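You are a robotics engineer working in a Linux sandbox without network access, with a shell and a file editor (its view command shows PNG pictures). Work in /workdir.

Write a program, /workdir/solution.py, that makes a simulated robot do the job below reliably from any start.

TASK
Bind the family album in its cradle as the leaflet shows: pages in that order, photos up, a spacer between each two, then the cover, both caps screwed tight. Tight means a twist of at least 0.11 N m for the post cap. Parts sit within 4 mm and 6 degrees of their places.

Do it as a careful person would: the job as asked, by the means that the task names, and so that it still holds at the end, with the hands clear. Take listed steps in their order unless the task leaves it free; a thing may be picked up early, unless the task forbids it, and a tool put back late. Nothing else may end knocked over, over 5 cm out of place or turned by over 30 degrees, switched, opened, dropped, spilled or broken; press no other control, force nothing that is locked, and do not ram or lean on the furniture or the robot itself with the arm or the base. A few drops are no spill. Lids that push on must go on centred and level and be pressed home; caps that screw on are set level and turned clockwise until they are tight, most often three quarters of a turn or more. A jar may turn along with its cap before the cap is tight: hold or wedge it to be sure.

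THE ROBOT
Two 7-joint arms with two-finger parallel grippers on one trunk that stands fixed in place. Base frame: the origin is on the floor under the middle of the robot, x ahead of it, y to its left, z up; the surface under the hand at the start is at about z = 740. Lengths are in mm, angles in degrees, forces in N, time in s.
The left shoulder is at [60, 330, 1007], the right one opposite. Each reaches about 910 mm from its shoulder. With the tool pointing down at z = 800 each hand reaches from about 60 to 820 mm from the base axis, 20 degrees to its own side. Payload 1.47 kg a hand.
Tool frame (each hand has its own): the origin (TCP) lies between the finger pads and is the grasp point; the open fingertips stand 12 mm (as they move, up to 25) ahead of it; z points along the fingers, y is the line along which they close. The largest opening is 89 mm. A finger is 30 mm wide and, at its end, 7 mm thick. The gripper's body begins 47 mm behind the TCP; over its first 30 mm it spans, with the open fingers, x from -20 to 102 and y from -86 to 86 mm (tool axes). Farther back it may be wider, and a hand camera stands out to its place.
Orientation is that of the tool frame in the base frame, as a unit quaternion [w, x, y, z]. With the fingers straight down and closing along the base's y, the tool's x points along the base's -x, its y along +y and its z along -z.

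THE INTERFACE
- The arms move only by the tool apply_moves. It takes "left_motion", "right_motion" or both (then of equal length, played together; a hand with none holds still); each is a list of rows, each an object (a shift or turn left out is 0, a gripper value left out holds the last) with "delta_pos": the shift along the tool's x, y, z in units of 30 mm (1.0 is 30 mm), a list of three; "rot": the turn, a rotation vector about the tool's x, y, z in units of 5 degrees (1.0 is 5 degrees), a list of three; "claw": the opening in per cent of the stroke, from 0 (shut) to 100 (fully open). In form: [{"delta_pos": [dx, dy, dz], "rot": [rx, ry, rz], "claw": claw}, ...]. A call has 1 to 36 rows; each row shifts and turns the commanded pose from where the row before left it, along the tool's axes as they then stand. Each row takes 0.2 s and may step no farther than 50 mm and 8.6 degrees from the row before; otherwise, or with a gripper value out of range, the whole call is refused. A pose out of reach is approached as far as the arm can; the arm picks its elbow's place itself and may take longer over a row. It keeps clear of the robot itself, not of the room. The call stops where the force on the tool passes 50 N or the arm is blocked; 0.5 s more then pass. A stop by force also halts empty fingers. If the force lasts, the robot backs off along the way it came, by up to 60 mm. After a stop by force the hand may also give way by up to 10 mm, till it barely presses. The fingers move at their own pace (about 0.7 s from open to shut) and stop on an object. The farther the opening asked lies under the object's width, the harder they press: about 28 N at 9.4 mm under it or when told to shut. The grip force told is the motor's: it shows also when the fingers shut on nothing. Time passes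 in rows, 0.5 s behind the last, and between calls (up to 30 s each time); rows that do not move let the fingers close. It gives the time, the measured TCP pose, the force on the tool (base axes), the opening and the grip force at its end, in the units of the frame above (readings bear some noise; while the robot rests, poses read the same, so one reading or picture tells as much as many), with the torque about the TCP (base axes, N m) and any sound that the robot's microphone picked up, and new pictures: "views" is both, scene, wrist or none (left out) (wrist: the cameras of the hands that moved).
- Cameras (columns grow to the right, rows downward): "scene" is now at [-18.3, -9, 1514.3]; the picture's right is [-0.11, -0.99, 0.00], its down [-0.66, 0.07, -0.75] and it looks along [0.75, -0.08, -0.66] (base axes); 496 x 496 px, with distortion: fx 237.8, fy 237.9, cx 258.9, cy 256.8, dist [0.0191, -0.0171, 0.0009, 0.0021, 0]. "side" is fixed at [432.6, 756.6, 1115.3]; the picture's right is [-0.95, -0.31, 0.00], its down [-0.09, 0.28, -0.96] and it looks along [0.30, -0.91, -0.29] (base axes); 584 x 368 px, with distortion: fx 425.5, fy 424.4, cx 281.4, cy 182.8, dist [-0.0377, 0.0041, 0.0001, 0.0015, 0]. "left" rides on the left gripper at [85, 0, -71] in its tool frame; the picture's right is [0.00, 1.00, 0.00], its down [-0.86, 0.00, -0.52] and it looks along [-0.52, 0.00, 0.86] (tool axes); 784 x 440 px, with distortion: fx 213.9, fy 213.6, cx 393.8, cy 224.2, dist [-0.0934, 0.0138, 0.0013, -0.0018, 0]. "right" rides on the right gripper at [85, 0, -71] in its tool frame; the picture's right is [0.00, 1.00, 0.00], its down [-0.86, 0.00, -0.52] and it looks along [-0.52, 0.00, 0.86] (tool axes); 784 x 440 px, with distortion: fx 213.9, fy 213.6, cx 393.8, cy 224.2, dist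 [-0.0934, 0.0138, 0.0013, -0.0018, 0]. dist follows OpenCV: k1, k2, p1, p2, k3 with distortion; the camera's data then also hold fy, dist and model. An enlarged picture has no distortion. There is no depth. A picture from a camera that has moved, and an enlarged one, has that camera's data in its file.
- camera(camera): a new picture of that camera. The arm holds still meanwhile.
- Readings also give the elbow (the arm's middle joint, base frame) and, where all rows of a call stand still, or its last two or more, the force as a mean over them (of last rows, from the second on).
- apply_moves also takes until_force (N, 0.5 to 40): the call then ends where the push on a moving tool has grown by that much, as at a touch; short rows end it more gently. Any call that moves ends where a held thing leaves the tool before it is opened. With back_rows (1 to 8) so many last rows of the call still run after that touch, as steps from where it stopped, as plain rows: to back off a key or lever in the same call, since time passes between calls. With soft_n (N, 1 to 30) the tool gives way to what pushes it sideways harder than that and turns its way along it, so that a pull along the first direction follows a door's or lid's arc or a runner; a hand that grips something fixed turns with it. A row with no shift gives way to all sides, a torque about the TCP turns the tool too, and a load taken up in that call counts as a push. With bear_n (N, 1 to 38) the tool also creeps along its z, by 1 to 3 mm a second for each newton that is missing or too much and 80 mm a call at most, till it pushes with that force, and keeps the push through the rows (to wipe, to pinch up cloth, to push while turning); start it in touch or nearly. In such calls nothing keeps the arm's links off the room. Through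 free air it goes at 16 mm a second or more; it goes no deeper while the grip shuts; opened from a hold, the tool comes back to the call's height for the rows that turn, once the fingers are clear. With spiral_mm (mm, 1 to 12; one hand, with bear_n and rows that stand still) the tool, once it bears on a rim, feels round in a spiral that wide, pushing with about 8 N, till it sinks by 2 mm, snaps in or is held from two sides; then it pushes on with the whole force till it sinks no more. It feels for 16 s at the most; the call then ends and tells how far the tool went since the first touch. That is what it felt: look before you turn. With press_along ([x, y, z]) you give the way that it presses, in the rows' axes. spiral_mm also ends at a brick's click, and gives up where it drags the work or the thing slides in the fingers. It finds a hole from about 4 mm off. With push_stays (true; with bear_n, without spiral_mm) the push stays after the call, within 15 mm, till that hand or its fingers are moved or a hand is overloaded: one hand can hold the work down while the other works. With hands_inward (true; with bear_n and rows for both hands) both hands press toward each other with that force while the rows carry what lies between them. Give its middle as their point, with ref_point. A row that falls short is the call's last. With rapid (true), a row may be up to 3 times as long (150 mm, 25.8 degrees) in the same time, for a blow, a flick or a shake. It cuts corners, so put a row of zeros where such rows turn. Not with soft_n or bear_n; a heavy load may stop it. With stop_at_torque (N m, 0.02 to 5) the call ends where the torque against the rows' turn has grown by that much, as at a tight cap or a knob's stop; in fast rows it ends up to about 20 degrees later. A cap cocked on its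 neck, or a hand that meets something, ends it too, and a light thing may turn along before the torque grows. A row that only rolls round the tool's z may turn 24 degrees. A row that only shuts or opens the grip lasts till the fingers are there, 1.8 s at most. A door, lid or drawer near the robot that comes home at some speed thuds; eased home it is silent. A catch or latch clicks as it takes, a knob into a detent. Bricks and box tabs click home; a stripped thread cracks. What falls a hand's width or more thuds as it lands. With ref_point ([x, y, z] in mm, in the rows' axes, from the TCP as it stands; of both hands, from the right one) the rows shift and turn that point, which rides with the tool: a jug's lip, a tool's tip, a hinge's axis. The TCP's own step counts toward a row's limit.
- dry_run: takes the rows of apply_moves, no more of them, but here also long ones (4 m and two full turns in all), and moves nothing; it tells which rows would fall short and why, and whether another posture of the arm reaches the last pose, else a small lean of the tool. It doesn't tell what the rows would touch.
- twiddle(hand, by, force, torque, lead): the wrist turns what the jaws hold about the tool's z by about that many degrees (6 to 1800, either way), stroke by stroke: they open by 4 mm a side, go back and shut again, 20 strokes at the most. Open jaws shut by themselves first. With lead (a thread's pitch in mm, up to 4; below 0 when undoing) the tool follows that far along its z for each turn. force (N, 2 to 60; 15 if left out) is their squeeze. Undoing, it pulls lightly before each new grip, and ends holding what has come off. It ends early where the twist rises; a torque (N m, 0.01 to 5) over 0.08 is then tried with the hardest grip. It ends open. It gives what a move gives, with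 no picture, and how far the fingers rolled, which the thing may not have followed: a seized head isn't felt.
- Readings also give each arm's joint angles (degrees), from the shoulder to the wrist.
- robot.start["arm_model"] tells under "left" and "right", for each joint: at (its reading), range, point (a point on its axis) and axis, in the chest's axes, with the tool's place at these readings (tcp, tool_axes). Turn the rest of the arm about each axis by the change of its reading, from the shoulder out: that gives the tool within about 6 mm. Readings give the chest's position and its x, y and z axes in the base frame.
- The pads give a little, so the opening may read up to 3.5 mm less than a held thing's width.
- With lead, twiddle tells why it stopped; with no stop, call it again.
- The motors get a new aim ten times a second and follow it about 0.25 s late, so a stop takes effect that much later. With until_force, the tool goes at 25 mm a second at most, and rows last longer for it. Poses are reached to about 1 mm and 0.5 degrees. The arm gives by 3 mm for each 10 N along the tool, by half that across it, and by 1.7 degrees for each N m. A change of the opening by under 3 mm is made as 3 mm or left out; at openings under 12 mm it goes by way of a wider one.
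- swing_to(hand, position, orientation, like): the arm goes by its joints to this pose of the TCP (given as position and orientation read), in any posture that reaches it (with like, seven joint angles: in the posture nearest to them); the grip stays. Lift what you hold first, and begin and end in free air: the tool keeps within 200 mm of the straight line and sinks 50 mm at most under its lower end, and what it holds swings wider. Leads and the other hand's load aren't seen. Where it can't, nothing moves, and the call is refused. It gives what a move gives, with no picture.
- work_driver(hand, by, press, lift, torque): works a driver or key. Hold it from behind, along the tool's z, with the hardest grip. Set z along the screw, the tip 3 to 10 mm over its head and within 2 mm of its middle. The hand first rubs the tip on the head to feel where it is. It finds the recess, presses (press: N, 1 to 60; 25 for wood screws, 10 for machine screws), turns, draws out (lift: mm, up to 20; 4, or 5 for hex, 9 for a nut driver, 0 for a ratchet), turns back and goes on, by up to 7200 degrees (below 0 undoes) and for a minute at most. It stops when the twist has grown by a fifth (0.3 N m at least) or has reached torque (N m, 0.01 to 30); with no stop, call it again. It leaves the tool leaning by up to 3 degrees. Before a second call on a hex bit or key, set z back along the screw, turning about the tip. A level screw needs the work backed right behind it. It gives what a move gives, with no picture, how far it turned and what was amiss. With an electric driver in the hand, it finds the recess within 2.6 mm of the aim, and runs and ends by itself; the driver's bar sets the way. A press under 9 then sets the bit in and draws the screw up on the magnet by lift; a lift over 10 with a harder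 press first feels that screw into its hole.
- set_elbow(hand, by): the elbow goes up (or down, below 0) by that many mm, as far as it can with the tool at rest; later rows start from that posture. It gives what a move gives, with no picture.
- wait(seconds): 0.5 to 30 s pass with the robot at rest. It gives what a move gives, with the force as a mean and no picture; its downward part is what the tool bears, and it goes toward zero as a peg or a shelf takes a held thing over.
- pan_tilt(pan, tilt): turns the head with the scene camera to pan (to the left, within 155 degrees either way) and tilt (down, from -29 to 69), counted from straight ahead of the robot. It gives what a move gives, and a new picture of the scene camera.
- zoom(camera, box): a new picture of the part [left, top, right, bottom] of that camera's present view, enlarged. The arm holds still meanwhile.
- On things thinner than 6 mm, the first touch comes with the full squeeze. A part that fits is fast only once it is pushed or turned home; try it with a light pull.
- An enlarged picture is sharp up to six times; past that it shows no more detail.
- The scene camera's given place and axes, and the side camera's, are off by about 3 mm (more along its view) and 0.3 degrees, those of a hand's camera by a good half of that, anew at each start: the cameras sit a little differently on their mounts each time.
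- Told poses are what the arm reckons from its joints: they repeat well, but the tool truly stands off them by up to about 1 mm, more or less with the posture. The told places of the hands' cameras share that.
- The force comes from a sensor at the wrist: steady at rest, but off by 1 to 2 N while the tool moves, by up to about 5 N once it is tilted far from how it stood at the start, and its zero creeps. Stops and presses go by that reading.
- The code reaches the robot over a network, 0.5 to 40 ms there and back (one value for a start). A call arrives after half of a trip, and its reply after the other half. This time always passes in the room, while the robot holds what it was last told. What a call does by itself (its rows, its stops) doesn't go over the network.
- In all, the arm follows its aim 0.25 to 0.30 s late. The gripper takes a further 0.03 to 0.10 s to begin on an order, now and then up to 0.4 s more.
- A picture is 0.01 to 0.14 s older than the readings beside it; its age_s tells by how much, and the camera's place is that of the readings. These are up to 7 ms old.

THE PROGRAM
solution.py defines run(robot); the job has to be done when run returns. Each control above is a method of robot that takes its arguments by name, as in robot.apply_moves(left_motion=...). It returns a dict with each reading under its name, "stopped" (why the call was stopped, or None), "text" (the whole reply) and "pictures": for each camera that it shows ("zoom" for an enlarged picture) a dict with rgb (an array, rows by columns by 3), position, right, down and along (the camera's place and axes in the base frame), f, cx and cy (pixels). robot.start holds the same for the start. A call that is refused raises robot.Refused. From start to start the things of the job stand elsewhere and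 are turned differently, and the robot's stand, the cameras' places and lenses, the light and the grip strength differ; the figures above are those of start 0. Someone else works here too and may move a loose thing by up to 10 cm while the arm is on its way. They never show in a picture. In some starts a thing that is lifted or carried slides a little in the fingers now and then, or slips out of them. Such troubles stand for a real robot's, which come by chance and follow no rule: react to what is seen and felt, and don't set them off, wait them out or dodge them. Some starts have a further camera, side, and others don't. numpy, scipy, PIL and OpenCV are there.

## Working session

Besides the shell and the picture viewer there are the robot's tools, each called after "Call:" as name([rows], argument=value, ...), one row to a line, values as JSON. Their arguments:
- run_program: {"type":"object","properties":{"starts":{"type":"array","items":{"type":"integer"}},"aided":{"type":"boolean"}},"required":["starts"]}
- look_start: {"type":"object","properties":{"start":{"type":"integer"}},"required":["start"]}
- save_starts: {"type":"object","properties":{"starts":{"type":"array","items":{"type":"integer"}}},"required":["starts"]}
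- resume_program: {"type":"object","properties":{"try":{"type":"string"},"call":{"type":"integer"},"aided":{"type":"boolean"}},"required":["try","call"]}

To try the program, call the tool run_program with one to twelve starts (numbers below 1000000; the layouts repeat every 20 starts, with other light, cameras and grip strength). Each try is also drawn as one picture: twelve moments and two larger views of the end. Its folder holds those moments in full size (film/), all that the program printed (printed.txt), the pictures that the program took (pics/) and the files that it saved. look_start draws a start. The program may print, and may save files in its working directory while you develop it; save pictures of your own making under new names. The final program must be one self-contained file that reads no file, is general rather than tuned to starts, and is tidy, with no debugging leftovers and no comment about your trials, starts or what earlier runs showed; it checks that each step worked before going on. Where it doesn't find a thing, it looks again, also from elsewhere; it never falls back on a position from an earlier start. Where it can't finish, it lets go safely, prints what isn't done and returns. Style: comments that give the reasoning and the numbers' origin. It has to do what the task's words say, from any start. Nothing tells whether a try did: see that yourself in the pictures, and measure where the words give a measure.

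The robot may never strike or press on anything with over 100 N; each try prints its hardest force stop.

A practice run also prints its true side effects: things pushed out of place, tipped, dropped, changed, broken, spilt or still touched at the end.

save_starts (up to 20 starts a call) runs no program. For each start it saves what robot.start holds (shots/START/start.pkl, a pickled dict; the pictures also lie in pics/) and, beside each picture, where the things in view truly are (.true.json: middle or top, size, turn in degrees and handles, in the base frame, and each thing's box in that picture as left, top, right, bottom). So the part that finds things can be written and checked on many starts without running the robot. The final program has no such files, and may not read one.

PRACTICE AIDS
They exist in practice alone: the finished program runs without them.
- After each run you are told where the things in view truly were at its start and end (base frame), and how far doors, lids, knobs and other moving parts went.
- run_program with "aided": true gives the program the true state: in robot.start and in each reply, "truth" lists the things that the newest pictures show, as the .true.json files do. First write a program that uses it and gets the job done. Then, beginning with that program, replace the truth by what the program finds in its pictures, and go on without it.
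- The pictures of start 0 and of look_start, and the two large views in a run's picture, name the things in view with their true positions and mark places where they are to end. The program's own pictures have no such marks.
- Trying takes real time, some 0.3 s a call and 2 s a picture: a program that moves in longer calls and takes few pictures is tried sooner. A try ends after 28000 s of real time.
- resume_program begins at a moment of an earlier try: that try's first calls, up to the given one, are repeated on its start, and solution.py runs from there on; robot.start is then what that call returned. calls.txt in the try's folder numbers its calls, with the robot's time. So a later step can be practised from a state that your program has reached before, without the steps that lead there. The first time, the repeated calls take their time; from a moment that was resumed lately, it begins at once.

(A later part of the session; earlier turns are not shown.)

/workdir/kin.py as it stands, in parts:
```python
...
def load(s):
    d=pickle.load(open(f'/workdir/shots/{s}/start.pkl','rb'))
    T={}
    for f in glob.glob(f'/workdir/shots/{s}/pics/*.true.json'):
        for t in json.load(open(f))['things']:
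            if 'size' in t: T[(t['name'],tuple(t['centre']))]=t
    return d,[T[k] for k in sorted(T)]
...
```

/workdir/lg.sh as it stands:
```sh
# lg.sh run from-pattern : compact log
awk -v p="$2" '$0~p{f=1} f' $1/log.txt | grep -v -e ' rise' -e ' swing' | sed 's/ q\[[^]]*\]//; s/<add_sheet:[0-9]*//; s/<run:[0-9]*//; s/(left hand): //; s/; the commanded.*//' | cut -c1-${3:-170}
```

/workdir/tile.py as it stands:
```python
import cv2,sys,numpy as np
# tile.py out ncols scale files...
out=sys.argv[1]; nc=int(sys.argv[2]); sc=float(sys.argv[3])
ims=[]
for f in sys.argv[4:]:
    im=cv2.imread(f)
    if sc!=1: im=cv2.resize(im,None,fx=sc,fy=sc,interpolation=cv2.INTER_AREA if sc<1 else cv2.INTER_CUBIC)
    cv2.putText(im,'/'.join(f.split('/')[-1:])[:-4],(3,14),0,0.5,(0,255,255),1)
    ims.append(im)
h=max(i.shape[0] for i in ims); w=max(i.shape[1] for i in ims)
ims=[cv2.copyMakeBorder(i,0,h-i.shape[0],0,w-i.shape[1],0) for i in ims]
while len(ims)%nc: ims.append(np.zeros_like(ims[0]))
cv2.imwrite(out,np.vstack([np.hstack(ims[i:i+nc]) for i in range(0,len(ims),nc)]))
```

```bash
cd /workdir; for s in 5 7 8 0; do echo S$s; grep '#' runs/029_start$s/log.txt | grep -e check_stack -e lay_sheet -e square_up -e set_cap -e TROUBLE | cut -c1-200; done
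```

```text
S5
   #19 lay_sheet: [-0.01 -0.05 -0.01]
   #20 locate: check_stack 0.81 0.96 p[609.73  -8.65 791.63] r[-0.   1.2  1. ] moved p[-1.46 -5.73  1.63] r[-0.   1.2  1.1]
   #27 locate: check_stack 0.66 1.00 p[608.98  -6.46 795.01] r[ 0.  -1.   1.1] moved p[-0.21  0.27  2.01] r[-0.  -1.   0.4]
   #34 lay_sheet: [ 0.1  -0.01 -0.02]
   #35 locate: check_stack 0.74 0.95 p[609.21 -10.78 796.53] r[-0.   0.9  1. ] moved p[-0.89 -2.23  1.53] r[0.  0.9 0.3]
   #41 locate: check_stack 0.60 1.00 p[609.55  -8.71 799.  ] r[-0.   0.4  0.9] moved p[ 0.13 -0.4   1.  ] r[-0.   0.4  0.1]
   #46 lay_sheet: [0.11 0.08 0.  ]
   #47 locate: check_stack 0.77 0.98 p[609.44  -9.95 801.36] r[-0.   0.9  0.7] moved p[-0.61  0.11  1.36] r[ 0.   0.9 -0.1]
   #53 locate: check_stack 0.71 1.00 p[609.77  -9.09 804.67] r[-0.   0.5  0.8] moved p[ 0.52 -0.32  1.67] r[ 0.   0.5 -0.1]
   #58 lay_sheet: [0.01 0.05 0.06]
   #59 locate: check_stack 0.73 1.00 p[609.29 -10.99 807.06] r[ 0. -0.  1.] moved p[-0.93 -0.32  2.06] r[-0.  -0.   0.2]
   #65 lay_sheet: [ 0.14  0.05 -0.05]
   #66 locate: check_stack 0.63 0.98 p[609.41 -11.96 806.86] r[ 0.  -0.2  1.1] moved p[-0.25 -0.97 -1.14] r[-0.  -0.2  0.4]
   #67 locate: square_up 0.84 1.00 p[611.19  -1.94 790.  ] r[ 0.   0.  -0.1] moved p[1.47 0.63 0.  ] r[ 0.   0.  -0.9]
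   #67 square_up: p[-1.31 -9.65 25.  ] r[0.  0.  0.9]
   #68 locate: square_up 0.83 1.00 p[611.03  -1.78 790.  ] r[ 0.  0. -0.] moved p[-0.2  -8.15  0.  ] r[ 0.   0.  -0.1]
   #68 square_up: p[ 0.2  -0.85 25.  ] r[0.  0.  0.1]
   #73 set_cap: 0 3.87 [-0.08  0.56  7.13]
   #78 set_cap: 0 0.21 [ 0.28  0.09 10.79]
   #79 set_cap: [-1.09  0.71  0.  ] 3.84 [-0.73  0.63  7.16]
   #80 locate: square_up 0.71 1.00 p[611.18  -1.04 790.  ] r[ 0.   0.  -0.2] moved p[ 0.52 -9.48  0.  ] r[0.  0.  0.1]
   #80 square_up: p[-0.51  0.49 25.  ] r[ 0.   0.  -0.1]
S7
   #16 lay_sheet: [0.01 0.01 0.  ]
   #17 locate: check_stack 0.81 0.98 p[657.75 193.27 791.7 ] r[-0.   0.9  1. ] moved p[-1.77 -6.04  1.7 ] r[-0.   0.9  0.9]
   #25 locate: check_stack 0.73 1.00 p[659.05 192.67 794.27] r[0.  0.4 0.6] moved p[-0.28  0.01  1.27] r[ 0.   0.4 -0.2]
   #30 lay_sheet: [0.1  0.03 0.01]
   #31 locate: check_stack 0.83 0.96 p[658.03 191.76 797.05] r[-0.   0.9  1.2] moved p[-0.57 -2.26  2.05] r[0.  0.9 0.4]
   #37 locate: check_stack 0.69 1.00 p[659.15 189.63 799.43] r[ 0.  -0.2  0.8] moved p[-0.23 -1.63  1.43] r[-0.  -0.2 -0.2]
   #42 lay_sheet: [0.15 0.04 0.01]
   #43 locate: check_stack 0.81 0.95 p[657.46 188.5  800.24] r[-0.   0.1  1.1] moved p[-0.69 -1.44  0.24] r[-0.   0.1  0.1]
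   #49 locate: check_stack 0.69 1.00 p[659.82 187.78 802.77] r[ 0.  -0.2  1. ] moved p[ 0.48 -0.42 -0.23] r[-0.  -0.2 -0. ]
   #50 attempt: TROUBLE page 4 the right hand did not get to [ 650. -210.  978.]: stopped in row 5 (right hand): the held thing left the tool; the commanded pose is now the measured one
   #55 lay_sheet: [0.   0.05 0.  ]
   #56 locate: check_stack 0.74 0.98 p[657.72 188.86 804.78] r[-0.   0.6  1. ] moved p[-0.68 -0.47 -0.22] r[0.  0.6 0.1]
   #61 lay_sheet: [ 0.04 -0.05  0.05]
   #62 locate: check_stack 0.78 1.00 p[657.98 188.16 807.27] r[-0.   0.2  1.3] moved p[-0.77 -1.28 -0.73] r[-0.   0.2  0.5]
   #63 locate: square_up 0.79 1.00 p[659.56 200.58 790.  ] r[0. 0. 0.] moved p[1.54 3.41 0.  ] r[ 0.  0. -1.]
   #63 square_up: p[ -1.33 -12.44  25.  ] r[0. 0. 1.]
   #64 locate: square_up 0.87 1.00 p[659.78 200.35 790.  ] r[0. 0. 0.] moved p[-0.29 -3.85  0.  ] r[ 0.   0.  -0.2]
   #64 square_up: p[ 0.31 -5.15 25.  ] r[0.  0.  0.2]
   #65 locate: square_up 0.68 1.00 p[659.37 200.75 790.  ] r[0.  0.  0.1] moved p[-0.57 -9.43  0.  ] r[0.  0.  0.1]
   #65 square_up: p[ 0.58  0.43 25.  ] r[ 0.   0.  -0.1]
   #67 attempt: TROUBLE the far cap it is not where it was
   #74 set_cap: 0 2.09 [-0.47  0.28  8.91]
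   #75 set_cap: [-1.27  0.26  0.  ] 3.98 [-0.94  0.25  7.02]
   #80 set_cap: 0 3.76 [-0.38  0.44  7.24]
   #81 locate: square_up 0.69 1.00 p[659.01 201.29 790.  ] r[0. 0. 0.] moved p[ 0.42 -9.57  0.  ] r[ 0.  0. -0.]
   #81 square_up: p[-0.42  0.57 25.  ] r[0. 0. 0.]
S8
   #16 lay_sheet: [ 0.   -0.02 -0.04]
   #17 locate: check_stack 0.76 1.00 p[656.98  92.94 790.94] r[-0.   0.8  0.8] moved p[-1.83 -5.12  0.94] r[-0.   0.8  0.9]
   #25 locate: check_stack 0.83 1.00 p[659.18  92.6  793.83] r[-0.   0.5  1. ] moved p[0.1  0.42 0.83] r[-0.   0.5  0.2]
   #30 lay_sheet: [-0.01  0.01  0.02]
   #31 locate: check_stack 0.70 0.98 p[656.61  91.27 795.86] r[-0.   0.7  1. ] moved p[-0.75 -2.06  0.86] r[0.  0.7 0.2]
   #37 locate: check_stack 0.74 1.00 p[660.66  89.73 799.76] r[-0.   0.4  0.8] moved p[ 0.8  -1.86  1.76] r[ 0.   0.4 -0.2]
   #43 lay_sheet: [0.15 0.08 0.04]
   #44 locate: check_stack 0.62 0.96 p[656.73  88.92 800.78] r[ 0. -1.  1.] moved p[-0.75 -0.86  0.78] r[-0.  -1.   0.1]
   #50 locate: check_stack 0.75 1.00 p[659.77  89.3  802.93] r[ 0.  -0.6  1.5] moved p[-0.05  0.21 -0.07] r[ 0.  -0.6  0.5]
   #55 lay_sheet: [ 0.04 -0.07  0.04]
   #56 locate: check_stack 0.66 1.00 p[656.89  88.58 804.76] r[ 0.  -0.4  0.9] moved p[-0.97 -1.94 -0.24] r[-0.  -0.4 -0.2]
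   #61 lay_sheet: [-0.01 -0.01  0.02]
   #62 locate: check_stack 0.63 1.00 p[656.91  88.26 806.69] r[ 0.  -0.3  0.9] moved p[ 0.01 -0.33 -1.31] r[-0.  -0.3 -0.5]
   #63 locate: square_up 0.47 1.00 p[657.03  91.42 790.  ] r[0.  0.  0.8] moved p[ 0.74 -7.88  0.  ] r[ 0.   0.  -0.2]
   #63 attempt: TROUBLE squaring the album in its cradle the cradle cannot be seen
   #64 locate: square_up 0.48 1.00 p[658.12  89.64 790.  ] r[0.  0.  0.7] moved p[ 0.84 -8.16  0.  ] r[ 0.   0.  -0.1]
   #64 attempt: TROUBLE squaring the album in its cradle the cradle cannot be seen
   #65 locate: square_up 0.46 1.00 p[659.31  89.02 790.  ] r[0.  0.  0.5] moved p[ 1.61 -7.98  0.  ] r[ 0.   0.  -0.6]
   #65 attempt: TROUBLE squaring the album in its cradle the cradle cannot be seen
   #66 locate: square_up 0.49 1.00 p[659.04  89.34 790.  ] r[0.  0.  0.5] moved p[ 2.48 -8.07  0.  ] r[ 0.   0.  -0.5]
   #66 attempt: TROUBLE squaring the album in its cradle the cradle cannot be seen
   #67 locate: square_up 0.49 1.00 p[659.82  88.21 790.  ] r[0.  0.  0.6] moved p[ 1.02 -7.86  0.  ] r[ 0.   0.  -0.3]
   #67 attempt: TROUBLE squaring the album in its cradle the cradle cannot be seen
   #68 locate: square_up 0.49 1.00 p[658.74  88.92 790.  ] r[0.  0.  0.4] moved p[ 1.15 -8.34  0.  ] r[ 0.   0.  -0.6]
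   #68 attempt: TROUBLE squaring the album in its cradle the cradle cannot be seen
   #69 locate: square_up 0.49 1.00 p[658.15  89.73 790.  ] r[0.  0.  0.7] moved p[ 1.12 -7.8   0.  ] r[ 0.   0.  -0.3]
   #69 attempt: TROUBLE squaring the album in its cradle the cradle cannot be seen
   #70 locate: square_up 0.50 1.00 p[658.66  90.73 790.  ] r[ 0.   0.  -0.1] moved p[ 1.75 -7.13  0.  ] r[ 0.   0.  -1.1]
   #70 attempt: TROUBLE squaring the album in its cradle the cradle cannot be seen
S0
   #16 lay_sheet: [-0.01 -0.03  0.06]
   #17 locate: check_stack 0.74 0.98 p[710.34  40.58 792.67] r[-0.   0.1  0.8] moved p[-1.1  -6.69  2.67] r[-0.   0.1  1. ]
   #25 locate: check_stack 0.76 1.00 p[709.59  42.34 793.73] r[-0.   0.   0.7] moved p[0.27 0.51 0.73] r[-0.  0.  0.]
   #32 lay_sheet: [ 0.01  0.   -0.06]
   #33 locate: check_stack 0.83 0.95 p[710.14  37.97 796.15] r[-0.   0.2  0.8] moved p[-0.55 -2.78  1.15] r[-0.   0.2  0.3]
   #39 locate: check_stack 0.66 1.00 p[710.83  39.63 798.59] r[-0.   1.1  0.5] moved p[1.08 0.13 0.59] r[ 0.   1.1 -0.2]
   #44 lay_sheet: [ 0.13 -0.02  0.12]
   #45 locate: check_stack 0.82 0.96 p[710.33  37.99 800.68] r[ 0.  -0.   0.9] moved p[-0.78 -0.78  0.68] r[ 0.  -0.   0.1]
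   #51 locate: check_stack 0.75 1.00 p[710.27  40.2  802.4 ] r[ 0.  -0.1  1.2] moved p[ 0.67  0.61 -0.6 ] r[ 0.  -0.1  0.5]
   #56 lay_sheet: [ 0.01  0.02 -0.03]
   #57 locate: check_stack 0.67 0.98 p[710.13  37.29 804.47] r[-0.   0.4  1. ] moved p[-0.61 -1.18 -0.53] r[-0.   0.4  0.2]
   #59 attempt: TROUBLE the cover the left hand did not get to [ 384.  -20. 1062.]: 36 mm and 1 degrees short
   #60 attempt: TROUBLE the cover it is not where it was seen
   #67 lay_sheet: [-0.01  0.02  0.02]
   #68 locate: check_stack 0.75 0.98 p[709.97  36.74 806.95] r[-0.   0.1  0.9] moved p[-0.47 -1.35 -1.05] r[ 0.   0.1 -0.1]
   #69 locate: square_up 0.72 1.00 p[712.11  47.7  790.  ] r[ 0.   0.  -0.2] moved p[1.88 1.76 0.  ] r[ 0.  0. -1.]
   #69 square_up: p[ -1.7  -10.79  25.  ] r[0. 0. 1.]
   #70 locate: square_up 0.77 1.00 p[712.39  47.4  790.  ] r[ 0.   0.  -0.1] moved p[-0.66 -9.03  0.  ] r[ 0.  0. -0.]
   #70 square_up: p[ 0.66  0.03 25.  ] r[0. 0. 0.]
   #75 set_cap: 0 3.37 [ 0.33 -0.16  7.63]
   #80 set_cap: 0 2.53 [ 0.31 -0.2   8.47]
   #81 locate: square_up 0.77 1.00 p[712.74  48.69 790.  ] r[ 0.   0.  -0.3] moved p[-0.99 -8.07  0.  ] r[0.  0.  0.6]
   #81 square_up: p[ 0.98 -0.94 25.  ] r[ 0.   0.  -0.6]
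```

```bash
cd /workdir; python tile.py v/a.png 3 0.8 runs/029_start3/016*.jpg runs/029_start3/017*.jpg runs/029_start3/018*.jpg runs/029_start1/062*.jpg runs/029_start8/063*.jpg runs/029_start5/067*.jpg; sh lg.sh runs/029_start0 '#57 locate' 250 | head -50; grep -B3 -A3 'did not get' runs/029_start3/printed.txt | head; sed -n '/^64 /,/^66 /p' runs/029_start3/log.txt
```

```text
   #57 locate: check_stack 0.67 0.98 p[710.13  37.29 804.47] r[-0.   0.4  1. ] moved p[-0.61 -1.18 -0.53] r[-0.   0.4  0.2]
251 t371 r draw_sheet:939 p[733.3, -340.7, 1009.1] F[0.4, 0.0, -0.2] T[0.0, 0.05, 0.0] w17.6 g0   
   #58 draw_sheet: 0.73 1.00 [ 770.96 -317.77  930.6 ] 2.98 [0.09]
253 t373 r draw_sheet:953 p[768.1, -352.9, 968.7] F[0.5, 0.9, -0.4] T[-0.11, 0.05, -0.01] w17.6 g0   
254 t375 r draw_sheet:954 p[766.7, -352.6, 935.3] F[0.6, 1.0, -0.4] T[-0.12, 0.08, 0.02] w17.6 g0   
255 t376 r draw_sheet:956 p[752.4, -350.7, 935.5] F[0.4, 1.1, -0.6] T[-0.11, 0.06, 0.0] w7.1 g0   
256 t377 r draw_sheet:957 p[752.4, -350.8, 934.8] F[0.3, 1.0, -0.5] T[-0.13, 0.1, 0.02] w2.8 g25   
257 t379 r carry:249<draw_sheet:964 p[751.4, -350.4, 968.3] F[0.6, 1.1, -1.0] T[-0.14, 0.08, 0.01] w2.8 g25   
258 t382 r carry:249<draw_sheet:965 p[759.5, -251.2, 1082.8] F[0.6, 4.7, -1.4] T[0.01, -0.02, -0.01] w2.8 g26   
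259 t389 r carry:249<draw_sheet:966 p[477.6, -18.8, 1130.0] F[0.5, -0.2, -0.3] T[0.03, 0.1, -0.01] w2.8 g25   
   #59 locate: pass_sheet 0.56 0.88 p[ 511.    -18.73 1031.36] r[-70.5 -67.1 -67.3] moved p[-4.   -2.06 -0.11] r[-0.  0.  3.]
262 t395 l pass_sheet:982 p[384.6, 15.7, 1062.1] F[-0.6, 0.7, 1.3] T[0.04, 0.21, -0.11] w30.0 g0   
   #59 attempt: TROUBLE the cover the left hand did not get to [ 384.  -20. 1062.]: 36 mm and 1 degrees short
263 t396 l clear:747<attempt:733 p[384.7, 17.0, 1062.1] F[-0.5, 0.7, 1.4] T[0.04, 0.23, -0.09] w37.9 g0   
264 t398 l clear:748<attempt:733 p[331.0, 16.7, 1052.4] F[-0.2, 0.6, 1.2] T[0.03, 0.19, -0.09] w37.9 g0   
268 t412 r put_back:256<clear:744 p[739.5, -249.3, 1083.4] F[0.6, 4.9, -1.3] T[-0.02, -0.03, -0.03] w2.8 g25   
269 t415 r put_back:256<clear:744 p[751.4, -350.9, 969.6] F[0.4, 0.8, -0.7] T[-0.12, 0.05, 0.01] w2.8 g25   
270 t416 r put_back:257<clear:744 p[751.6, -350.5, 968.1] F[0.4, 1.0, -0.1] T[-0.05, 0.02, -0.01] w2.8 g25  stopped in row 1 (right hand): the force on the tool changed by as much as was asked
271 t417 r clear:747<attempt:733 p[751.6, -350.6, 968.0] F[0.4, 1.0, -0.4] T[-0.12, 0.05, -0.01] w10.8 g0   
272 t418 r clear:748<attempt:733 p[746.5, -373.3, 1018.2] F[0.7, 0.9, -0.5] T[-0.1, 0.07, 0.01] w10.8 g0   
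276 t427 r draw_sheet:939 p[732.9, -348.2, 1011.2] F[0.4, 1.0, -0.3] T[-0.11, 0.04, -0.03] w18.1 g0   
   #60 draw_sheet: 0.60 0.56 [ 752.57 -324.98  929.21] 2.04 [0.11]
   #60 attempt: TROUBLE the cover it is not where it was seen
278 t428 r clear:747<attempt:733 p[733.1, -348.2, 1011.3] F[0.4, 0.9, -0.4] T[-0.11, 0.04, -0.03] w26.0 g0   
279 t430 r clear:748<attempt:733 p[719.5, -370.2, 1059.6] F[0.7, 0.9, -0.3] T[-0.11, 0.08, -0.01] w26.0 g0   
   #62 see_rack: [0.9]
286 t439 r draw_sheet:939 p[722.3, -346.2, 1009.5] F[0.6, 0.1, -0.1] T[-0.03, 0.09, 0.0] w18.1 g0   
   #63 draw_sheet: 0.66 0.75 [ 752.58 -323.76  929.51] -1.32 [0.07]
288 t441 r draw_sheet:953 p[747.4, -353.1, 966.2] F[0.2, 0.5, -0.6] T[-0.09, 0.03, 0.0] w18.1 g0   
289 t443 r draw_sheet:954 p[748.1, -353.3, 933.0] F[0.1, 0.7, -0.4] T[-0.11, 0.02, 0.0] w18.1 g0   
290 t444 r draw_sheet:956 p[748.1, -353.3, 933.0] F[0.2, 0.7, -0.3] T[-0.11, 0.03, 0.0] w8.0 g0   
291 t445 r draw_sheet:957 p[748.6, -353.3, 932.9] F[1.2, 0.6, -0.2] T[-0.14, -0.12, 0.01] w2.8 g25   
292 t446 r carry:249<draw_sheet:964 p[746.7, -353.7, 966.9] F[0.2, 0.5, -0.9] T[-0.09, 0.03, -0.01] w2.8 g25   
293 t450 r carry:249<draw_sheet:965 p[750.9, -303.7, 1031.1] F[0.4, 5.1, -1.5] T[0.1, -0.03, -0.04] w2.8 g25   
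294 t456 r carry:249<draw_sheet:966 p[482.6, -20.6, 1128.3] F[-0.1, 0.0, -0.3] T[-0.01, 0.0, -0.01] w2.8 g25   
   #64 locate: pass_sheet 0.61 0.90 p[ 515.64  -19.45 1033.22] r[-69.  -69.7 -69.5] moved p[-2.56  2.76  1.1 ] r[ 0.  -0.  -0.3]
297 t461 l pass_sheet:982 p[387.8, -21.4, 1056.5] F[-1.4, 1.3, 1.3] T[0.05, 0.24, -0.18] w30.0 g0   
298 t462 l pass_sheet:983 p[461.0, -20.8, 1072.8] F[-1.3, 0.9, 1.8] T[0.03, 0.32, -0.12] w30.0 g0   
299 t464 l pass_sheet:984 p[461.1, -20.5, 1072.8] F[-1.0, 0.9, 1.9] T[0.03, 0.32, -0.1] w2.8 g25   
300 t464 r pass_sheet:989 p[482.3, -20.2, 1128.3] F[0.1, 0.0, 0.1] T[-0.01, 0.02, -0.01] w30.0 g0   
301 t466 r pass_sheet:990 p[434.3, -189.9, 1137.1] F[0.0, 0.0, 0.4] T[-0.02, 0.02, 0.0] w30.0 g0   
302 t469 l lay_sheet:1029 p[658.8, -118.5, 1009.6] F[-1.2, 0.9, 1.5] T[0.04, 0.26, -0.12] w2.8 g24   
303 t471 l lay_sheet:1030 p[659.0, -118.0, 860.3] F[-1.3, 1.1, 1.3] T[0.02, 0.2, -0.12] w2.8 g25   
304 t474 r lay_sheet:1032 p[678.5, 14.6, 921.0] F[0.7, 0.2, 0.0] T[-0.02, 0.1, -0.02] w88.8 g0   
   #65 find_posts: 0.46 0.92 p[710.41  38.1  815.73] r[0. 0. 1.]
306 t475 l lay_sheet:1034 p[658.8, -79.6, 851.4] F[-1.2, 0.9, 1.5] T[0.04, 0.25, -0.09] w2.8 g25   
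   #66 locate: see_holes 0.78 0.96 p[710.77  34.73 834.55] r[-9.1  0.1  1.3] moved p[-0.4  -3.33  0.51] r[ 0.  -0.   0.4]
   #66 see_holes: 1.00 p[-0.36 -3.54  1.91] r[ 0.  -0.   0.2]
308 t476 l line_up:1017<lay_sheet:1036 p[658.3, -75.9, 837.5] F[-0.9, 0.9, 1.5] T[0.04, 0.26, -0.1] w2.8 g25   
   #67 locate: see_holes 0.81 0.98 p[710.46  38.52 820.55] r[-9.2  0.2  1.3] moved p[ 0.17  0.3  -1.17] r[ 0.  -0.   0.1]
page 1: it does not lie on the posts
the left hand did not get to [ 384.   90. 1060.]: 20 mm and 0 degrees short
page 1: it does not lie on the posts
page 1: it does not lie on the posts
page 1: it does not lie on the posts
64 t100 l clear:748<attempt:733 p[384.3, 89.6, 937.3] q[54, -8, 10, 170, -127, 79, -97] F[-0.9, -2.2, 0.9] T[0.02, 0.13, 0.34] w12.8 g0   
65 t102 l rise:266<park:772 p[383.5, 90.0, 1039.5] q[51, -36, 7, 170, -124, 58, -117] F[-1.4, -1.8, 0.8] T[0.02, 0.12, 0.3] w12.8 g0   
66 t103 r clear:747<attempt:733 p[536.3, 167.1, 920.4] q[36, 27, 11, 101, -11, 21, 8] F[0.3, -0.1, -0.3] T[0.02, 0.03, 0.01] w88.8 g0   
```

View /workdir/v/a.png

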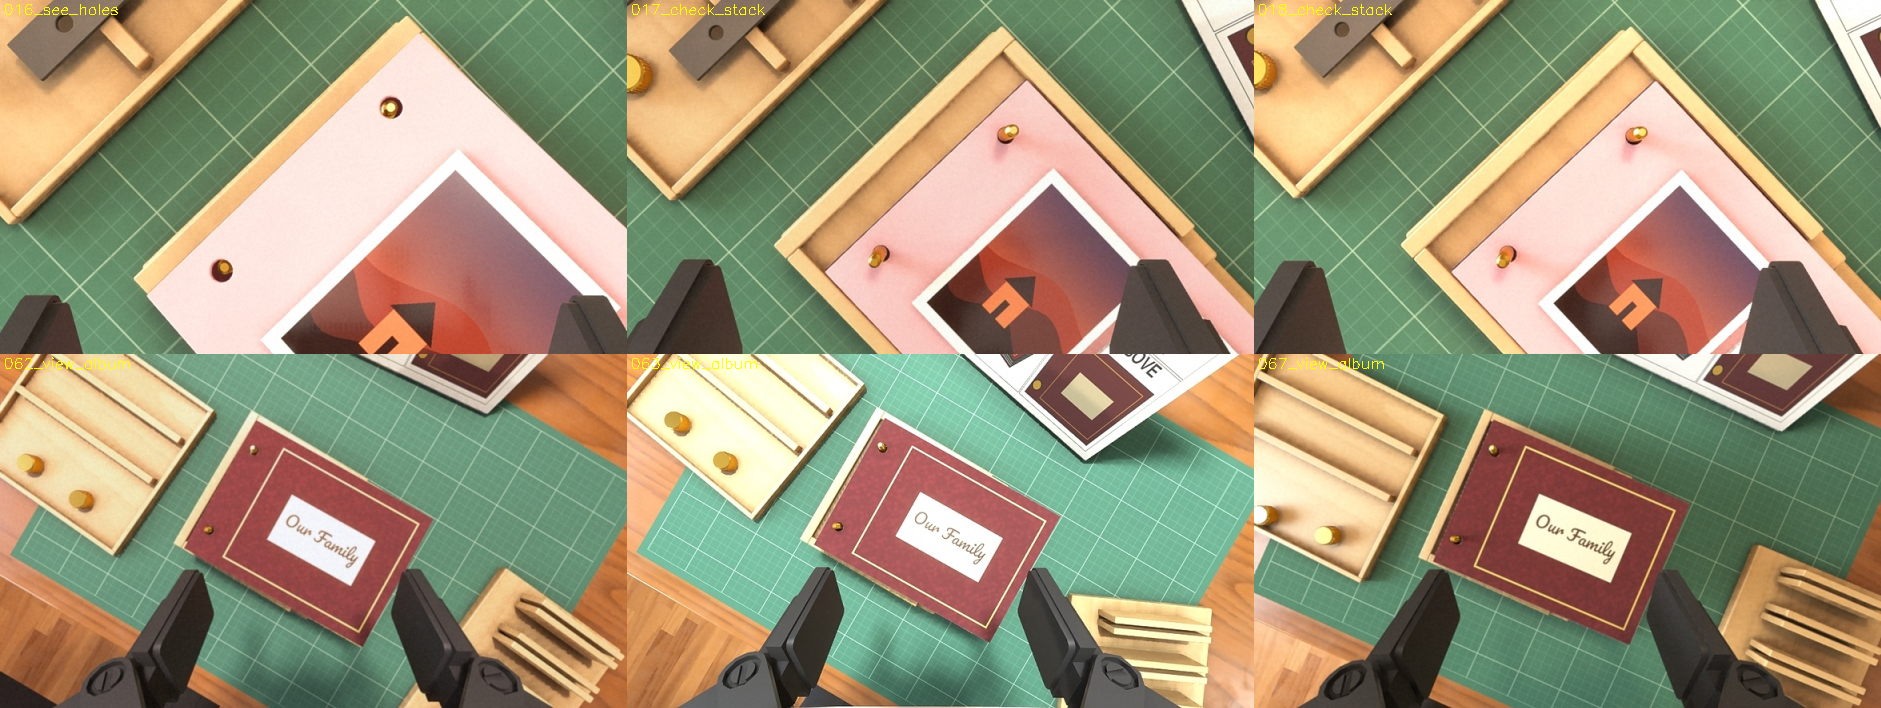

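```bash
cd /workdir; sed -n '/^259 /,/^264 /p;/^294 /,/^299 /p' runs/029_start0/log.txt | cut -c1-250; grep -h 'pass_sheet' runs/029_start*/log.txt | grep ' l ' | grep -e swing -e ':982' | cut -c1-200 | awk '{$1="";$2="";print}' | sed 's/F\[.*like/like/; s/F\[.*//' | head -40; python - <<'E'
import pickle
s=pickle.load(open('shots/0/start.pkl','rb')); print(s['arm_model']['left']['range'])
E
sed -n '/#62 locate: check/,/#67 attempt/p' runs/029_start7/log.txt | cut -c1-230
```

```text
259 t389 r carry:249<draw_sheet:966 p[477.6, -18.8, 1130.0] q[-73, -74, 54, 100, 67, 96, -4] F[0.5, -0.2, -0.3] T[0.03, 0.1, -0.01] w2.8 g25   
260 t393 l swing:206<pass_sheet:974 p[385.8, 161.8, 1059.1] q[54, -40, 6, 177, -120, 77, -35] F[-0.6, 0.9, 1.8] T[0.04, 0.28, -0.11] w6.0 g0 like[57, -40, 3, 177, -120, 78, -36]  
   #59 locate: pass_sheet 0.56 0.88 p[ 511.    -18.73 1031.36] r[-70.5 -67.1 -67.3] moved p[-4.   -2.06 -0.11] r[-0.  0.  3.]
262 t395 l pass_sheet:982<add_sheet:922 p[384.6, 15.7, 1062.1] q[150, -29, -71, 153, -122, 113, -46] F[-0.6, 0.7, 1.3] T[0.04, 0.21, -0.11] w30.0 g0   
   #59 attempt: TROUBLE the cover the left hand did not get to [ 384.  -20. 1062.]: 36 mm and 1 degrees short
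263 t396 l clear:747<attempt:733 p[384.7, 17.0, 1062.1] q[149, -30, -70, 153, -122, 113, -46] F[-0.5, 0.7, 1.4] T[0.04, 0.23, -0.09] w37.9 g0   
264 t398 l clear:748<attempt:733 p[331.0, 16.7, 1052.4] q[169, -50, -77, 157, -129, 139, -53] F[-0.2, 0.6, 1.2] T[0.03, 0.19, -0.09] w37.9 g0   
294 t456 r carry:249<draw_sheet:966 p[482.6, -20.6, 1128.3] q[-76, -54, 68, 87, 52, 97, 2] F[-0.1, 0.0, -0.3] T[-0.01, 0.0, -0.01] w2.8 g25   
295 t459 l swing:206<pass_sheet:974 p[385.2, 159.6, 1059.6] q[55, -39, 5, 176, -119, 78, -35] F[-0.7, 1.0, 1.7] T[0.04, 0.27, -0.14] w37.9 g0 like[58, -39, 3, 176, -119, 79, -36]  
   #64 locate: pass_sheet 0.61 0.90 p[ 515.64  -19.45 1033.22] r[-69.  -69.7 -69.5] moved p[-2.56  2.76  1.1 ] r[ 0.  -0.  -0.3]
297 t461 l pass_sheet:982<add_sheet:922 p[387.8, -21.4, 1056.5] q[60, 1, 17, 144, -108, 93, -34] F[-1.4, 1.3, 1.3] T[0.05, 0.24, -0.18] w30.0 g0   
298 t462 l pass_sheet:983<add_sheet:922 p[461.0, -20.8, 1072.8] q[53, 2, 12, 138, -118, 85, -35] F[-1.3, 0.9, 1.8] T[0.03, 0.32, -0.12] w30.0 g0   
299 t464 l pass_sheet:984<add_sheet:922 p[461.1, -20.5, 1072.8] q[53, 2, 12, 138, -118, 85, -35] F[-1.0, 0.9, 1.9] T[0.03, 0.32, -0.1] w2.8 g25   
  l swing:206<pass_sheet:974 p[385.1, 159.0, 1059.0] q[56, -39, 5, 176, -119, 77, -36] like[58, -39, 2, 177, -120, 79, -36]
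  l pass_sheet:982<add_sheet:922 p[383.8, -19.9, 1066.0] q[60, -5, 16, 144, -105, 86, -39] 
  l swing:206<pass_sheet:974 p[386.2, 158.8, 1058.8] q[60, -38, 0, 176, -119, 81, -36] like[60, -38, 1, 176, -120, 80, -36]
  l pass_sheet:982<add_sheet:922 p[382.5, -20.2, 1066.9] q[66, -4, 11, 144, -104, 87, -39] 
  l swing:206<pass_sheet:974 p[385.6, 160.4, 1058.5] q[54, -40, 6, 176, -119, 76, -36] like[57, -40, 3, 177, -120, 78, -36]
  l pass_sheet:982<add_sheet:922 p[387.7, -20.6, 1059.7] q[58, -1, 18, 144, -108, 91, -35] 
  l swing:206<pass_sheet:974 p[385.8, 159.5, 1059.0] q[55, -39, 6, 176, -119, 77, -35] like[58, -39, 3, 176, -120, 79, -36]
  l pass_sheet:982<add_sheet:922 p[386.2, -21.2, 1059.6] q[59, 0, 18, 144, -107, 92, -35] 
  l swing:206<pass_sheet:974 p[385.8, 161.8, 1059.1] q[54, -40, 6, 177, -120, 77, -35] like[57, -40, 3, 177, -120, 78, -36]
  l pass_sheet:982<add_sheet:922 p[384.6, 15.7, 1062.1] q[150, -29, -71, 153, -122, 113, -46] 
  l swing:206<pass_sheet:974 p[385.2, 159.6, 1059.6] q[55, -39, 5, 176, -119, 78, -35] like[58, -39, 3, 176, -119, 79, -36]
  l pass_sheet:982<add_sheet:922 p[387.8, -21.4, 1056.5] q[60, 1, 17, 144, -108, 93, -34] 
  l swing:206<pass_sheet:974 p[385.1, 159.0, 1060.1] q[60, -39, 0, 177, -120, 80, -36] like[59, -39, 2, 176, -120, 79, -36]
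  l pass_sheet:982<add_sheet:922 p[386.5, -20.5, 1059.1] q[66, 0, 11, 144, -108, 92, -35] 
  l swing:206<pass_sheet:974 p[385.5, 159.0, 1059.1] q[60, -39, 0, 177, -120, 80, -36] like[60, -39, 0, 177, -120, 80, -36]
  l pass_sheet:982<add_sheet:922 p[386.8, -21.5, 1057.7] q[66, 0, 11, 144, -108, 92, -34] 
  l swing:206<pass_sheet:974 p[384.4, 158.6, 1059.6] q[54, -39, 7, 176, -118, 77, -35] like[57, -39, 4, 176, -119, 78, -36]
  l pass_sheet:982<add_sheet:922 p[387.7, -22.6, 1057.9] q[58, 1, 19, 144, -108, 93, -35] 
  l swing:206<pass_sheet:974 p[384.4, 160.2, 1059.0] q[54, -40, 7, 176, -118, 76, -35] like[56, -40, 4, 177, -119, 77, -36]
  l pass_sheet:982<add_sheet:922 p[387.0, -18.7, 1058.8] q[57, -1, 19, 144, -108, 91, -35] 
  l swing:206<pass_sheet:974 p[384.9, 159.1, 1059.0] q[56, -39, 5, 176, -119, 78, -36] like[59, -39, 2, 176, -119, 79, -36]
  l pass_sheet:982<add_sheet:922 p[386.6, -21.4, 1059.4] q[60, 0, 16, 144, -107, 92, -35] 
  l swing:206<pass_sheet:974 p[386.3, 160.1, 1059.3] q[55, -39, 5, 176, -120, 78, -35] like[58, -39, 3, 177, -120, 79, -36]
  l pass_sheet:982<add_sheet:922 p[384.6, -20.9, 1060.1] q[60, 0, 18, 144, -107, 92, -36] 
  l swing:206<pass_sheet:974 p[384.4, 159.4, 1058.6] q[55, -39, 6, 177, -119, 77, -35] like[58, -39, 3, 177, -120, 79, -36]
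  l pass_sheet:982<add_sheet:922 p[387.9, -19.0, 1059.4] q[59, -1, 17, 145, -108, 91, -35] 
  l swing:206<pass_sheet:974 p[384.8, 159.5, 1058.8] q[55, -39, 6, 176, -119, 77, -35] like[58, -39, 3, 177, -120, 79, -36]
  l pass_sheet:982<add_sheet:922 p[387.3, -18.4, 1058.6] q[59, -1, 17, 145, -108, 91, -35] 
  l swing:206<pass_sheet:974 p[386.0, 160.6, 1058.9] q[56, -39, 4, 176, -120, 77, -35] like[58, -40, 2, 177, -121, 79, -36]
  l pass_sheet:982<add_sheet:922 p[387.6, -17.9, 1060.4] q[60, -1, 16, 145, -108, 91, -35] 
  l swing:206<pass_sheet:974 p[385.1, 160.6, 1060.4] q[54, -40, 6, 177, -120, 76, -35] like[57, -40, 3, 177, -120, 78, -36]
  l pass_sheet:982<add_sheet:922 p[386.9, -19.4, 1060.1] q[59, -1, 18, 144, -108, 91, -35] 
  l swing:206<pass_sheet:974 p[385.7, 159.1, 1059.7] q[60, -39, 0, 176, -120, 80, -36] like[60, -39, 1, 177, -120, 80, -36]
  l pass_sheet:982<add_sheet:922 p[386.6, -21.1, 1058.3] q[66, 0, 11, 144, -107, 93, -35] 
  l swing:206<pass_sheet:974 p[384.7, 159.2, 1058.8] q[56, -39, 6, 176, -118, 77, -35] like[58, -39, 3, 176, -119, 79, -36]
  l pass_sheet:982<add_sheet:922 p[384.1, -22.0, 1059.0] q[60, -1, 17, 144, -106, 90, -36] 
  l swing:206<pass_sheet:974 p[385.1, 161.1, 1060.5] q[53, -40, 7, 176, -119, 75, -36] like[56, -40, 4, 177, -120, 77, -36]
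  l pass_sheet:982<add_sheet:922 p[384.3, -20.0, 1058.3] q[57, 0, 20, 144, -107, 92, -35] 
  l swing:206<pass_sheet:974 p[384.7, 160.1, 1059.7] q[54, -40, 7, 176, -119, 76, -35] like[56, -40, 4, 177, -119, 77, -36]
  l pass_sheet:982<add_sheet:922 p[385.5, -21.3, 1059.4] q[58, 0, 19, 144, -107, 92, -35] 
[[-175.0, 175.0], [-116.0, 118.0], [-175.0, 175.0], [-3.0, 181.0], [-175.0, 175.0], [-95.0, 178.0], [-175.0, 175.0]]
   #62 locate: check_stack 0.78 1.00 p[657.98 188.16 807.27] r[-0.   0.2  1.3] moved p[-0.77 -1.28 -0.73] r[-0.   0.2  0.5]
288 t433 r rise:266<add_sheet:926 p[630.2, 160.3, 1039.8] q[-101, -67, 88, 64, 84, 74, -28] F[0.2, 0.1, 0.0] T[0.0, 0.01, 0.0] w88.7 g0   
289 t434 l rise:266<park:772 p[539.6, 69.3, 1060.2] q[102, -26, -64, 146, -154, 59, -123] F[1.3, 0.0, 0.8] T[0.0, 0.12, -0.07] w6.1 g0   
290 t439 l swing:206<park:773 p[330.0, 480.1, 1100.1] q[-30, -32, 0, 124, 0, 88, -29] F[0.0, -0.1, 0.5] T[0.0, 0.03, 0.0] w6.1 g0 like[-31, -32, 2, 125, 1, 88, -30]  
291 t440 r rise:266<view_album:845 p[630.5, 160.1, 1039.8] q[-101, -67, 88, 64, 84, 74, -29] F[0.4, 0.2, 0.3] T[-0.03, 0.06, 0.01] w88.7 g0   
292 t441 r view_album:846<square_up:1054 p[630.1, 97.0, 913.4] q[-91, -73, 93, 89, 93, 63, -41] F[0.3, 0.5, 0.5] T[-0.06, 0.06, -0.01] w88.7 g0   
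   #63 locate: see_album 0.80 1.00 p[659.63 110.16 808.  ] r[  0.   0. -89.] moved p[ 0.02 -0.06  0.  ] r[ 0.   0.  -0.2]
   #63 locate: square_up 0.79 1.00 p[659.56 200.58 790.  ] r[0. 0. 0.] moved p[1.54 3.41 0.  ] r[ 0.  0. -1.]
   #63 square_up: p[ -1.33 -12.44  25.  ] r[0. 0. 1.]
294 t443 r square_up:1068<attempt:728 p[658.9, -3.3, 848.1] q[-120, -76, 99, 57, 73, 90, -86] F[0.2, 0.2, 0.4] T[-0.01, 0.03, 0.02] w69.7 g0   
295 t445 r square_up:1069<attempt:728 p[659.3, -3.6, 812.8] q[-119, -78, 101, 59, 74, 87, -87] F[0.5, 0.1, 0.4] T[0.01, 0.08, 0.02] w69.7 g0   
296 t447 r square_up:1071<attempt:728 p[659.6, 8.6, 813.0] q[-120, -79, 101, 56, 74, 87, -85] F[0.4, 0.0, 0.4] T[0.02, 0.05, 0.02] w69.7 g0  stopped in row 8 (right hand): the force on the tool changed by as much as was asked; the
297 t449 r square_up:1072<attempt:728 p[659.9, 7.9, 853.1] q[-121, -76, 100, 53, 73, 91, -84] F[0.6, 0.0, 0.4] T[0.01, 0.08, 0.01] w69.7 g0   
298 t450 r rise:266<view_album:845 p[642.0, -1.5, 940.0] q[-120, -68, 96, 54, 68, 98, -84] F[0.7, 0.1, 0.3] T[0.02, 0.11, 0.01] w69.7 g0   
299 t452 r view_album:846<square_up:1054 p[630.2, 95.0, 913.6] q[-91, -73, 94, 89, 92, 62, -41] F[0.5, 0.1, 0.5] T[-0.04, 0.08, 0.0] w88.7 g0   
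   #64 locate: see_album 0.84 1.00 p[660.46 117.2  808.  ] r[  0.    0.  -89.7] moved p[-7.03  0.95  0.  ] r[ 0.   0.  -0.8]
   #64 locate: square_up 0.87 1.00 p[659.78 200.35 790.  ] r[0. 0. 0.] moved p[-0.29 -3.85  0.  ] r[ 0.   0.  -0.2]
   #64 square_up: p[ 0.31 -5.15 25.  ] r[0.  0.  0.2]
301 t454 r square_up:1068<attempt:728 p[659.7, 3.2, 848.0] q[-120, -76, 100, 56, 72, 90, -84] F[0.2, 0.0, 0.6] T[0.02, 0.02, 0.01] w69.7 g0   
302 t456 r square_up:1069<attempt:728 p[660.4, 2.8, 813.0] q[-120, -78, 102, 58, 74, 86, -85] F[0.4, 0.1, 0.6] T[0.0, 0.04, 0.02] w69.7 g0   
303 t458 r square_up:1071<attempt:728 p[659.8, 16.1, 813.5] q[-121, -78, 102, 54, 74, 87, -83] F[0.8, -0.4, 0.7] T[0.09, 0.09, 0.01] w70.0 g0   
304 t459 r square_up:1072<attempt:728 p[660.2, 7.4, 853.0] q[-121, -75, 100, 54, 72, 90, -83] F[0.4, -0.2, 0.4] T[0.04, 0.05, 0.01] w69.7 g0   
305 t461 r rise:266<view_album:845 p[642.4, -1.8, 939.3] q[-119, -68, 97, 54, 68, 97, -84] F[0.4, -0.1, 0.6] T[0.05, 0.06, 0.02] w69.7 g0   
306 t463 r view_album:846<square_up:1054 p[631.7, 102.9, 913.2] q[-92, -73, 94, 87, 92, 62, -40] F[0.7, 0.2, 0.6] T[-0.03, 0.11, 0.02] w88.7 g0   
   #65 locate: see_album 0.83 1.00 p[659.94 123.19 808.  ] r[ -0.  -0. -90.] moved p[-5.99 -0.49  0.  ] r[ 0.   0.  -0.3]
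   #65 locate: square_up 0.68 1.00 p[659.37 200.75 790.  ] r[0.  0.  0.1] moved p[-0.57 -9.43  0.  ] r[0.  0.  0.1]
   #65 square_up: p[ 0.58  0.43 25.  ] r[ 0.   0.  -0.1]
308 t464 r rise:266<park:772 p[630.8, 103.5, 1060.1] q[-96, -64, 85, 75, 82, 74, -32] F[0.5, 0.3, 0.5] T[-0.04, 0.08, 0.0] w88.7 g0   
309 t467 r swing:206<park:773 p[330.5, -479.9, 1099.8] q[-30, -32, 0, 125, 0, 88, -29] F[0.5, -0.2, 0.7] T[0.05, 0.07, 0.02] w88.7 g0 like[-31, -32, 2, 125, 1, 88, -30]  
310 t467 l rise:266<find_part:1113 p[329.8, 480.1, 1100.0] q[-30, -32, 0, 125, 0, 88, -29] F[0.1, -0.2, 0.4] T[0.02, 0.02, 0.0] w6.1 g0   
311 t470 l find_part:1114<take_cap:1252 p[610.9, 383.3, 910.7] q[-21, 6, 15, 134, -6, 10, 5] F[0.5, -0.4, 0.6] T[0.03, 0.1, 0.03] w88.4 g0   
   #66 see_cap: 0.89 1.00 [563.93 378.86 756.  ]
   #66 locate: find_part 0.78 0.78 p[648.26 386.25 755.  ] r[  0.   0. -11.] moved p[ 0.68 -0.28  0.  ] r[ 0.  0. -0.]
313 t472 l take_cap:1263<add_cap:1319 p[562.1, 379.8, 812.6] q[-21, 20, 16, 120, -8, 41, -11] F[0.2, -0.5, 0.7] T[0.05, 0.04, -0.01] w34.3 g0   
   #67 locate: see_cap_face 0.09 0.28 p[559.01 364.31 756.  ] r[0. 0. 0.] moved p[ -4.92 -14.55   0.  ] r[0. 0. 0.]
   #67 attempt: TROUBLE the far cap it is not where it was
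```

```bash
cd /workdir; python tile.py v/a.png 3 0.8 runs/029_start7/06[6-9]*.jpg runs/029_start7/07[01]*.jpg; sed -n '/#67 attempt/,/#72/p' runs/029_start7/log.txt | grep '#' | cut -c1-200
```

```text
   #67 attempt: TROUBLE the far cap it is not where it was
   #68 locate: see_album 0.85 1.00 p[659.43 123.25 808.  ] r[ -0.  -0. -90.] moved p[-0.06 -0.52  0.  ] r[ 0.  0. -0.]
   #69 see_cap: 0.17 0.47 [450.43 -34.07 751.  ]
   #69 see_cap: 0.16 0.50 [623.96 205.74 819.  ]
   #69 see_cap: 0.14 0.59 [688.88 285.8  756.  ]
   #69 see_cap: 0.14 0.53 [448.91  81.42 751.  ]
   #70 see_cap: 0.91 1.00 [601.44 383.05 756.  ]
   #70 locate: find_part 0.74 0.78 p[647.98 386.84 755.  ] r[  0.    0.  -10.9] moved p[-0.39  0.52  0.  ] r[0.  0.  0.1]
   #71 locate: see_cap_face 0.90 0.94 p[601.28 383.13 756.  ] r[0. 0. 0.] moved p[-0.16  0.08  0.  ] r[0. 0. 0.]
   #71 pick: 7.63
   #72 find_posts: 0.85 0.89 p[660.4  199.29 815.  ] r[ 0.  0. -0.]
```

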